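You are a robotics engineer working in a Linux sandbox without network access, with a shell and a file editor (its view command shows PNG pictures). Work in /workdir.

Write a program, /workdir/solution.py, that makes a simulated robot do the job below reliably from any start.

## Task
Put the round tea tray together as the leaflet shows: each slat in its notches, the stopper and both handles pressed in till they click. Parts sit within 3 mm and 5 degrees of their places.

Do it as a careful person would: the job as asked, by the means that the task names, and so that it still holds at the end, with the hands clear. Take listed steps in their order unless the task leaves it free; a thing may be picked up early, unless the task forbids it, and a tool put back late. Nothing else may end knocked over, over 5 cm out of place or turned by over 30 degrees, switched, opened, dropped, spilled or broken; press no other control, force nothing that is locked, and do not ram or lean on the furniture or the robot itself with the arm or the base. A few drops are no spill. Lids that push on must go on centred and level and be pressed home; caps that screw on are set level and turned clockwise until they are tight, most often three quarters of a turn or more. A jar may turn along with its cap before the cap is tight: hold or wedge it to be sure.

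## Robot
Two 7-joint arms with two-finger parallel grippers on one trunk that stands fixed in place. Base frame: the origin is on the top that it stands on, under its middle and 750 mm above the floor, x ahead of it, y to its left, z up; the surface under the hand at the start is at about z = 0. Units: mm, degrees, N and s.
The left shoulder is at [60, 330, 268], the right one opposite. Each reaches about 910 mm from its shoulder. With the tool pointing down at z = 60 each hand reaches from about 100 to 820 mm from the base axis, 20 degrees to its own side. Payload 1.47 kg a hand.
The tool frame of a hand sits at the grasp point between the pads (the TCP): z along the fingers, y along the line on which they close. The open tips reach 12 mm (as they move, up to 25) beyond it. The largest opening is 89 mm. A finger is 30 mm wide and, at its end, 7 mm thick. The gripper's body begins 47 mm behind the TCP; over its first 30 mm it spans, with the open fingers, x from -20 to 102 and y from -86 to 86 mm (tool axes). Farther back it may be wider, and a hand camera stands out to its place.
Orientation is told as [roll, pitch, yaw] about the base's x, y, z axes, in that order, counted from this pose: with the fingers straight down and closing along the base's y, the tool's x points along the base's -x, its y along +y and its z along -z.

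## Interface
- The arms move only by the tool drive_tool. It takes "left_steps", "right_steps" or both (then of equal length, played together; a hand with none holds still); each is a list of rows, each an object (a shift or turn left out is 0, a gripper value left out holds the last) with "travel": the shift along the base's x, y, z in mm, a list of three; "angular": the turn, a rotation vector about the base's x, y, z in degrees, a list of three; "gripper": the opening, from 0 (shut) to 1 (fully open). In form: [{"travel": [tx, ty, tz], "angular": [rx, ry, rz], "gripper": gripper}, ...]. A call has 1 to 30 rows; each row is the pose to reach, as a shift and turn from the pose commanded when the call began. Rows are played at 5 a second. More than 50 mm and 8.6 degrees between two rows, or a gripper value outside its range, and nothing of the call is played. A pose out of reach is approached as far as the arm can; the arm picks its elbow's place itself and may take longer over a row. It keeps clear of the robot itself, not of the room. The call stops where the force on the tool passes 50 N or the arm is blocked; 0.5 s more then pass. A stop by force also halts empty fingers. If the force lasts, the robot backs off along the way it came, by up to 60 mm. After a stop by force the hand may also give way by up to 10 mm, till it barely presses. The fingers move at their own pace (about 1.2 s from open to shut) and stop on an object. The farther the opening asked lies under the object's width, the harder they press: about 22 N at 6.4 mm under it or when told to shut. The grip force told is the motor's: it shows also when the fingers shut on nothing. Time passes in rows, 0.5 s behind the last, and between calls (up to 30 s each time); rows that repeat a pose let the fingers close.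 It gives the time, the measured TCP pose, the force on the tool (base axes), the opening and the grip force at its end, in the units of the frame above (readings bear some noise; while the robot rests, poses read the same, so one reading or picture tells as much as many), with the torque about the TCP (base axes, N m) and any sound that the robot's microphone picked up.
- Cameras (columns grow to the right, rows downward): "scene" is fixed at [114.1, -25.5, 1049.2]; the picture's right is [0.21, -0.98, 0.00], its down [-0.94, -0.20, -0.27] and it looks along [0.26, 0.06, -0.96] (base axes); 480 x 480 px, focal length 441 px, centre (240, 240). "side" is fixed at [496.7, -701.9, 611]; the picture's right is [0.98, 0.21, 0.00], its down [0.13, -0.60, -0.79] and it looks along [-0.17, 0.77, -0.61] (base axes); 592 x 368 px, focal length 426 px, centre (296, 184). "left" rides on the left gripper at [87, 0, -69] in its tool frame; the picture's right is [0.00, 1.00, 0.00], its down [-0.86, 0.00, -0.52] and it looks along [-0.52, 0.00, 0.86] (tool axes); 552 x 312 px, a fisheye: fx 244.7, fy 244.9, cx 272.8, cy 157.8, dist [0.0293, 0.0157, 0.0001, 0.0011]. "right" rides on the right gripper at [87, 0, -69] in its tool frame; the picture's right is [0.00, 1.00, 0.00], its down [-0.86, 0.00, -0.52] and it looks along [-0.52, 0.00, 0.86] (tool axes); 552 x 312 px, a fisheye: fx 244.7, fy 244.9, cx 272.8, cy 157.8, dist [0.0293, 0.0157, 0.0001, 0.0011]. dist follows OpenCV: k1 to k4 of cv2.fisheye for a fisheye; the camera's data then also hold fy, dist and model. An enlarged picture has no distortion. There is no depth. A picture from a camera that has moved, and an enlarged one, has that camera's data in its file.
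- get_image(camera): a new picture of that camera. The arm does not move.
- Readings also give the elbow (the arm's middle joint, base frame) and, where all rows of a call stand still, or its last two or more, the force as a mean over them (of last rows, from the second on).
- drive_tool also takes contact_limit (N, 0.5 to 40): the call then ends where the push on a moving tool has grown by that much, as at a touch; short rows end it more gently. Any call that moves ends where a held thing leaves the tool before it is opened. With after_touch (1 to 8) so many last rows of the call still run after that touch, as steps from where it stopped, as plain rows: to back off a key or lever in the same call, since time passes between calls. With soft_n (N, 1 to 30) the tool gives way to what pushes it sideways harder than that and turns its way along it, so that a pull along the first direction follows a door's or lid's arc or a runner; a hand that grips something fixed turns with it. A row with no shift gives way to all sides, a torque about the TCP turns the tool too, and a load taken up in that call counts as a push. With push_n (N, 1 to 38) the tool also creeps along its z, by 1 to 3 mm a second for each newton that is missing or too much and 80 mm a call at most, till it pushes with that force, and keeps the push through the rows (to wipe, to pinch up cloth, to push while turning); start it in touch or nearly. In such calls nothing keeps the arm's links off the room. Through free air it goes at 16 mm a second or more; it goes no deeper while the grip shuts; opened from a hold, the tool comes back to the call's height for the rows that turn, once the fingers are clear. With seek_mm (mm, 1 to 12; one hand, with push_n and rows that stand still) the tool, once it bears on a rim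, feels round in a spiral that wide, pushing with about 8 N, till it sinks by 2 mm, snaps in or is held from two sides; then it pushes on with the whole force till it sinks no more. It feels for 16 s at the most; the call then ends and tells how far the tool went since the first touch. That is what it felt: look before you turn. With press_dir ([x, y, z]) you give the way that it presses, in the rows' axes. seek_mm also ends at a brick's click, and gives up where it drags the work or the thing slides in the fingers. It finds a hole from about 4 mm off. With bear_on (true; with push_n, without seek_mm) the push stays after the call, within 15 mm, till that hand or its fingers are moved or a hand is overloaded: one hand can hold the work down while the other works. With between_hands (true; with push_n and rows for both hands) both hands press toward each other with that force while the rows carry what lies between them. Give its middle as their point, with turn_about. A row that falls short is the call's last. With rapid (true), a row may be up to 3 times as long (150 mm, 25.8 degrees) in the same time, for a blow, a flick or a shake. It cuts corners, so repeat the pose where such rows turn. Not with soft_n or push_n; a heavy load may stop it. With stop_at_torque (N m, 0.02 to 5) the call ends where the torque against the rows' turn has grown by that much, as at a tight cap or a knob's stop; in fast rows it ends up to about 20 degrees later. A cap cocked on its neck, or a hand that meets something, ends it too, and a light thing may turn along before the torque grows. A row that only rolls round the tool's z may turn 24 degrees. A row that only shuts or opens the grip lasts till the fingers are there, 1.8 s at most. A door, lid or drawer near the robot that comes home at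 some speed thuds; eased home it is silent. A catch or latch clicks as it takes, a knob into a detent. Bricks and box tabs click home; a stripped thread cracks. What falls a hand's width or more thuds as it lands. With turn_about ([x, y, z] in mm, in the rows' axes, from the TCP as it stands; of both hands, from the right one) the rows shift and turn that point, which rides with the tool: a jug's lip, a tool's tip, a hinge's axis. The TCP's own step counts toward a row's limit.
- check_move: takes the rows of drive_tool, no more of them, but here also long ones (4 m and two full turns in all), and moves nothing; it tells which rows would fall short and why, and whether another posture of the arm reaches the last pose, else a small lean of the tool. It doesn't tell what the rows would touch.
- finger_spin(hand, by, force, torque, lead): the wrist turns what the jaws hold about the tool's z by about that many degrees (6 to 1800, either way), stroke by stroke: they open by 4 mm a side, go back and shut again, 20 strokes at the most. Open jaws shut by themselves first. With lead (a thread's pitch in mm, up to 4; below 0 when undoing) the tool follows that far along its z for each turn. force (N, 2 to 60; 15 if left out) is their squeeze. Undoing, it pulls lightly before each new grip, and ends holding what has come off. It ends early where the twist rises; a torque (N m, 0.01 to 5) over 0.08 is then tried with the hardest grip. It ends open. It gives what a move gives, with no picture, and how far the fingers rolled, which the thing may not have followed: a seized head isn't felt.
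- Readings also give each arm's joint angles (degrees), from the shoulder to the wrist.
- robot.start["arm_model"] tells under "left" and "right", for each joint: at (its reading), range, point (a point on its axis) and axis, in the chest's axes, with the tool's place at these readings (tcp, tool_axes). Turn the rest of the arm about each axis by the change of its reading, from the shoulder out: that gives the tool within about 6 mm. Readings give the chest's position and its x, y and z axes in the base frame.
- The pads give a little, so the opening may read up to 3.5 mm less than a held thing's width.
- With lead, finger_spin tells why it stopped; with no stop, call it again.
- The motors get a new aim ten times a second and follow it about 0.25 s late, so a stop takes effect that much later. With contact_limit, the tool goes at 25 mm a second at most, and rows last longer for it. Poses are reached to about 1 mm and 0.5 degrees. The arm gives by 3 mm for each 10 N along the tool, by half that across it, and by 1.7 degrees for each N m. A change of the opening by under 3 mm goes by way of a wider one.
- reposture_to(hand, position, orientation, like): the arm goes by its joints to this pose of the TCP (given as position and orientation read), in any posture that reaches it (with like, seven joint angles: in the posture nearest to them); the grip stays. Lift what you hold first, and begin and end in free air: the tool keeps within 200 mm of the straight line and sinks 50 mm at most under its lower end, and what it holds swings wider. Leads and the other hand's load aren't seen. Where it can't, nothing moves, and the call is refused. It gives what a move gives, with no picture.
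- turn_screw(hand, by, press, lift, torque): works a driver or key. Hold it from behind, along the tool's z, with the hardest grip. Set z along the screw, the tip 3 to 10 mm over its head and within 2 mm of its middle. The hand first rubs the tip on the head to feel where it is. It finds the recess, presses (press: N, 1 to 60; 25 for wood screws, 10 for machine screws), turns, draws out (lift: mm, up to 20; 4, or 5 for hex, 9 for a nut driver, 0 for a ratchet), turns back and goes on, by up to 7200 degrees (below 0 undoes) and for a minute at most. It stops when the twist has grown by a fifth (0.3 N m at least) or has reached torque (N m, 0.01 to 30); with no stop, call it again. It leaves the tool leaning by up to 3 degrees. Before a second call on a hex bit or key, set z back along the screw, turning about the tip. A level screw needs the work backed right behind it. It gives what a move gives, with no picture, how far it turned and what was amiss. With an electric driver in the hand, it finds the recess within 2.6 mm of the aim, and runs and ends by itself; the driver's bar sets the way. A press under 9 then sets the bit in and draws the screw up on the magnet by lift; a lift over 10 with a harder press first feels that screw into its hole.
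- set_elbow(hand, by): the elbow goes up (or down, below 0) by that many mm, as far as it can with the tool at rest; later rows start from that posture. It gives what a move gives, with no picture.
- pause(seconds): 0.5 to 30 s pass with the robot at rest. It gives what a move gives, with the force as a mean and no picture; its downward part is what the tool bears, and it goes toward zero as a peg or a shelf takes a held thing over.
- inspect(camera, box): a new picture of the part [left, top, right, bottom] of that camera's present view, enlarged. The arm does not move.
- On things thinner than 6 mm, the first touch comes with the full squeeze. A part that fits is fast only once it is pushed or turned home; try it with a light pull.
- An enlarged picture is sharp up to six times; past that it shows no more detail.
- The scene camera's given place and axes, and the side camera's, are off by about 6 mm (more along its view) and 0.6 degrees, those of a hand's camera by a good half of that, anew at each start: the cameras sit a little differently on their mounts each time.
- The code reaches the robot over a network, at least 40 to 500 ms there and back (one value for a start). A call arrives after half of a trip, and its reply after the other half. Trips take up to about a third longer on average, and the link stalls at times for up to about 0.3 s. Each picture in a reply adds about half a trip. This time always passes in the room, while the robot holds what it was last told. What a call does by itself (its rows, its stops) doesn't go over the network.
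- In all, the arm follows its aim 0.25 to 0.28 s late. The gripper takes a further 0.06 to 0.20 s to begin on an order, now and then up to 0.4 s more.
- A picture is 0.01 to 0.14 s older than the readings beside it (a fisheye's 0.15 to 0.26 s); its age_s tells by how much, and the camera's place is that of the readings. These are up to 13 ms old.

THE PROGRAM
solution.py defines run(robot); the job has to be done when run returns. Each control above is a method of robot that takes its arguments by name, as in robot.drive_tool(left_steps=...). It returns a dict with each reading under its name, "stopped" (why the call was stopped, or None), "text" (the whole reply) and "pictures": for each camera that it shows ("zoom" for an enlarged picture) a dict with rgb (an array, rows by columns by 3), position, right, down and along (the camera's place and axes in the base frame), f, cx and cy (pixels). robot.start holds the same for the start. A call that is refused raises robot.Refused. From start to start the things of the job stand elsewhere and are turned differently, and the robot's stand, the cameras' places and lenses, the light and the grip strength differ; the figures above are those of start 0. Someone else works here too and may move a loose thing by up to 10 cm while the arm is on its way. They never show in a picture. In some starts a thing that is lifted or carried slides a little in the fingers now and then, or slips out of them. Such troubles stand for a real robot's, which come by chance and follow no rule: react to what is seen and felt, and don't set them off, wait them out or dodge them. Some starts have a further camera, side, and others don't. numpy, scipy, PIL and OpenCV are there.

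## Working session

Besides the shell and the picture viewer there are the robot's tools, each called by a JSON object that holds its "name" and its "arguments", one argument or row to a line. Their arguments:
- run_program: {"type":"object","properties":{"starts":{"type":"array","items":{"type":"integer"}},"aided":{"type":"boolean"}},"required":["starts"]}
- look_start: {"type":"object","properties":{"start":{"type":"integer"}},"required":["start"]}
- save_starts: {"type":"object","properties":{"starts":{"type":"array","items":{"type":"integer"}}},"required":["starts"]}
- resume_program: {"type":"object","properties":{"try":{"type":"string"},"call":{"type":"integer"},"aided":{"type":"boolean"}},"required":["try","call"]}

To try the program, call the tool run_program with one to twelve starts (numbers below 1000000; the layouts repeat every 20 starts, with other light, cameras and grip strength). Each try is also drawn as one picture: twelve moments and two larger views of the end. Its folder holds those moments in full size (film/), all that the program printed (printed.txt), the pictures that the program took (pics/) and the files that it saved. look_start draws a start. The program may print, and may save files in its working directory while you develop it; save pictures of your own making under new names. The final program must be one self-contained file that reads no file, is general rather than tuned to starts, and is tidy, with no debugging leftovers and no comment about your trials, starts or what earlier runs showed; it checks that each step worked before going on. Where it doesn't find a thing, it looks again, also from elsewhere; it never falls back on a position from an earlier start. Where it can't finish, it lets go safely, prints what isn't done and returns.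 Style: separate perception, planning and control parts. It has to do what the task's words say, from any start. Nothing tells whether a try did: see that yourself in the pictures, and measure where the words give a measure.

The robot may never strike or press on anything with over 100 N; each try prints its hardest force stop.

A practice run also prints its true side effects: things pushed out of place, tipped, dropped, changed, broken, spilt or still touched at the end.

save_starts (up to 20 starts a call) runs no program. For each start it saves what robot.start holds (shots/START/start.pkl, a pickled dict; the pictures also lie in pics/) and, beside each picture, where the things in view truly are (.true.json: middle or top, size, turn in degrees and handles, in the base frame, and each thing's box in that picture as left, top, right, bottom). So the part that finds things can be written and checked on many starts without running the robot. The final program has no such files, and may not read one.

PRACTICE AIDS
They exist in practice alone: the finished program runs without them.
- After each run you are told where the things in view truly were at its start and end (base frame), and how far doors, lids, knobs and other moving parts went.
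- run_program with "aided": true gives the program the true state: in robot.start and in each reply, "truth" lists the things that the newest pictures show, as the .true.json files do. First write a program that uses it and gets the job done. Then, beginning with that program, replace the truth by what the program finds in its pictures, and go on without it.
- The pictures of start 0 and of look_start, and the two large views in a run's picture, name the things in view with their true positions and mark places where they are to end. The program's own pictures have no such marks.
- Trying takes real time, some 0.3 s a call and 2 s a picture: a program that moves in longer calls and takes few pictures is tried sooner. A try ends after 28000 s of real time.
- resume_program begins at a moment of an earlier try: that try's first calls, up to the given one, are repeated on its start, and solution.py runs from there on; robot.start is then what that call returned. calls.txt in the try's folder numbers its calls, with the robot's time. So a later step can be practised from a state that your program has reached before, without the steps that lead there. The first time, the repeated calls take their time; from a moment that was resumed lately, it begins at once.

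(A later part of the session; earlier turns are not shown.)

View /workdir/runs/041_start948/film.png

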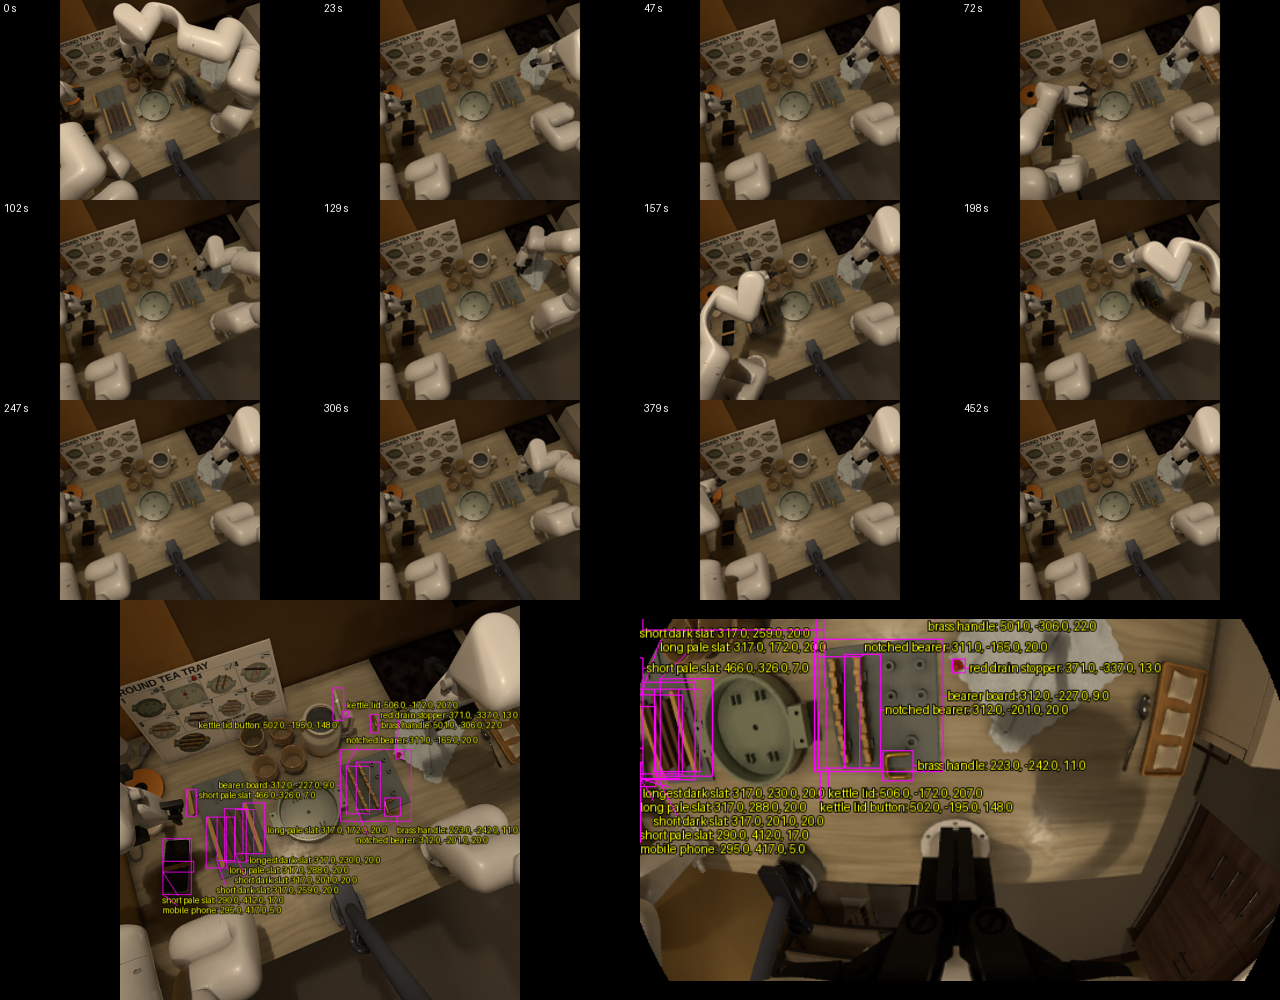

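```bash
cd /workdir; for d in runs/03[45789]_*; do s=${d##*start}; echo "$((s%20)) $(grep -o 'real [0-9]*' $d/printed.txt | tail -1 | cut -d' ' -f2)"; done | sort -n | awk '{a[$1]=a[$1]" "$2} END{for(k=0;k<20;k++) print k":"a[k]}'; diff solution_040.py solution.py; grep -c "pickle\|open(" solution.py
```

```text
0: 1092 1144
1: 1044 1105 1106 1352
2: 1307 1757
3: 1045 1109 1145 1447 3989
4: 1176 1411
5: 1171 1524 1626 1696
6: 1356 1416
7: 1385 1415 1444 1789
8: 1213 1266 1337
9: 1068 1105 2030 995
10: 1078 1148
11: 1247 1507 988
12: 1244 1458 1552 1583
13: 1112 1333 1342
14: 1371 1407 1423
15: 1083 1148 1332
16: 1468 1701 1835
17: 1210 1237 1252
18: 1079 1306
19: 1079 1405
508c508,509
<         heights[region] = CLOTH_HEIGHT if np.median(lightest[region]) > table + 0.14 else BOARD_HEIGHT
---
>         cloth = region.sum() > 3000 and np.median(lightest[region]) > table + 0.14
>         heights[region] = CLOTH_HEIGHT if cloth else BOARD_HEIGHT
577a579
> STANDING = (20, 20, 4, 0.05, 0.05, 0.05)      # the freedom of a part that keeps its attitude, in mm and degrees
806c808,809
<     each long one among the shapes, laid from either end and slid lengthwise. The first shape has the doubt."""
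---
>     each long one among the shapes, laid from either end and slid lengthwise. The first shape has the doubt.
>     A stopper on its head most likely stands plumb."""
817a821,824
>     if fit and fit.shape is STOPPER and fit.T[2, 2] < -0.88:
>         guess = pose(fit.T[:3, 3], rot(180 * X))
>         plumb = fit_part(STOPPER, guess, views, (4, 3, 2, 2), freedom=STANDING, covers=covers)
>         fit = plumb if plumb.support > fit.support - 0.15 else fit
1281a1289,1292
> CLOTH_BERTH = 15        # the fingers keep this far off the cloth if they can, lest they pinch a raised edge
> # Ways of bringing the fingers round a part: added cost, spare opening, and berth.
> APPROACHES = ((0, SPARE_OPENING, "wide"), (4, LEAST_SPARE + 1, "wide"),
>               (6, SPARE_OPENING, "roomy"), (10, LEAST_SPARE, "tight"))
1381a1393,1397
>     def cloth_beside(self, fit):
>         """Points over the cloth where it is near a part; the tub may look like it."""
>         near = self.greys[(self.greys[:, 2] > BOARD_HEIGHT) & (fit.box().distance(self.greys) < 30)]
>         return near[~self.near_tray(near)]
> 
1553a1570
>         grounds = {"wide": roomy.plus([self.bench.cloth_beside(fit)], CLOTH_BERTH), "roomy": roomy, "tight": tight}
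1555c1572
<         for T, grip, opening, squeezed in self._holds(arm, fit):
---
>         for T, grip, opening, berth in self._holds(arm, fit):
1558c1575
<             space, close = Space(arm, self.air, opening), Space(arm, tight if squeezed else roomy, opening)
---
>             space, close = Space(arm, self.air, opening), Space(arm, grounds[berth], opening)
1568,1569c1585,1586
<         """Tool poses from above with their grips and openings, and whether the fingers are to squeeze in
<         close by other parts; the best first. Some are tilted across the part."""
---
>         """Tool poses from above with their grips, their openings and the berth that the fingers give
>         to other things; the best first. Some are tilted across the part."""
1582,1583c1599
<                 options += [(cost + extra, T, grip, width + spare, spare == LEAST_SPARE)
<                             for extra, spare in ((0, SPARE_OPENING), (4, LEAST_SPARE + 1), (10, LEAST_SPARE))]
---
>                 options += [(cost + extra, T, grip, width + spare, berth) for extra, spare, berth in APPROACHES]
2261,2265c2277,2286
<         """Lifts a part through some poses. One that catches, or stays wedged in something, is let go where it lay."""
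<         start, (*first, clear, high) = hand.aim, poses
<         stuck = any(hand.feel(T, 3, 8) for T in first)
<         if not stuck:
<             hand.feel(clear, 3, 8, rest=4)
---
>         """Lifts a part through some poses. One that catches, or stays wedged in something, is let go where it lay;
>         so is one that slips beside the cloth, as the fingers may have hold of that too."""
>         start, part, (*first, clear, high) = hand.aim, hand.part, poses
>         try:
>             stuck = any(hand.feel(T, 3, 8) for T in first)
>             if not stuck:
>                 hand.feel(clear, 3, 8, rest=4)
>                 hand.check_hold()
>                 wedged = hand.burdened() and not self.work_free(hand, (first or [start])[-1])
>                 stuck = wedged or hand.feel(high, 8, 8)
2267,2268c2288,2291
<             stuck = (hand.burdened() and not self.work_free(hand, (first or [start])[-1])) or hand.feel(high, 8, 8)
<         hand.check_hold()
---
>         except (Dropped, Misheld):
>             stuck = len(self.bench.cloth_beside(part)) > 0
>             if not stuck:
>                 raise
2270,2271c2293,2295
<             hand.feel(start, 3, 4)
<             self.bench.loose.append(hand.part)
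---
>             if hand.held:
>                 hand.feel(start, 3, 4)
>             self.bench.loose.append(part)
2273c2297
<             raise Setback("it is caught on something")
---
>             raise Setback("it could not be lifted clear")
0
```

```bash
cd /workdir; cp -r src src_cloth_untested; cp src_040/*.py src/; cp solution_040.py solution.py; cmp solution.py runs/040_start846/solution.py && echo "identical to the file that was run"; python -c "import ast; ast.parse(open('solution.py').read()); print('parses')"; python dev/lint.py; grep -c "pickle\|open(\|truth" solution.py
```

```text
identical to the file that was run
parses
unused def run
undefined set()
long 0 lines 2599
0
```

View /workdir/runs/040_start846/film.png

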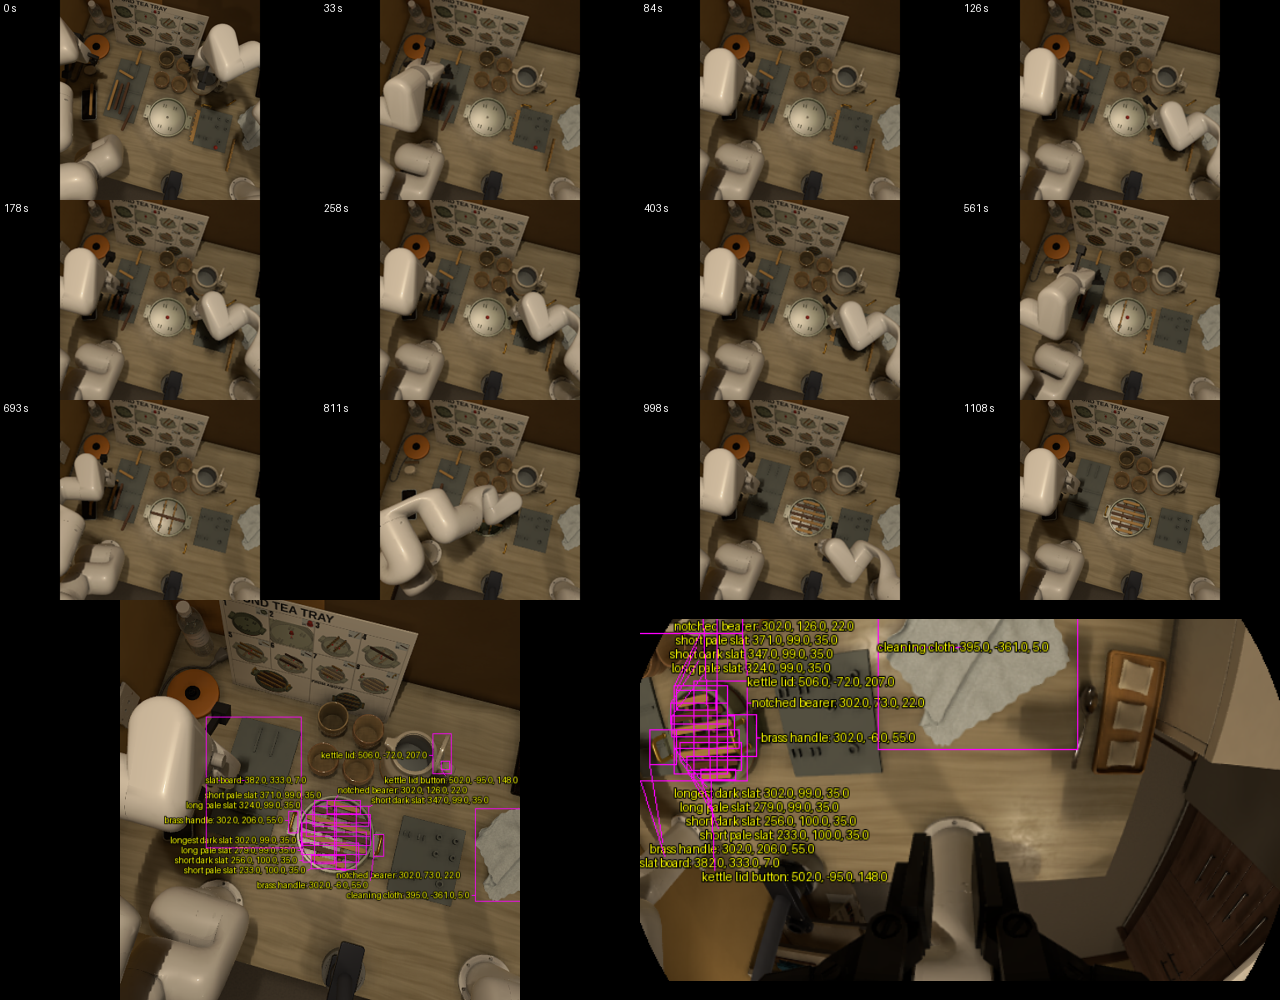

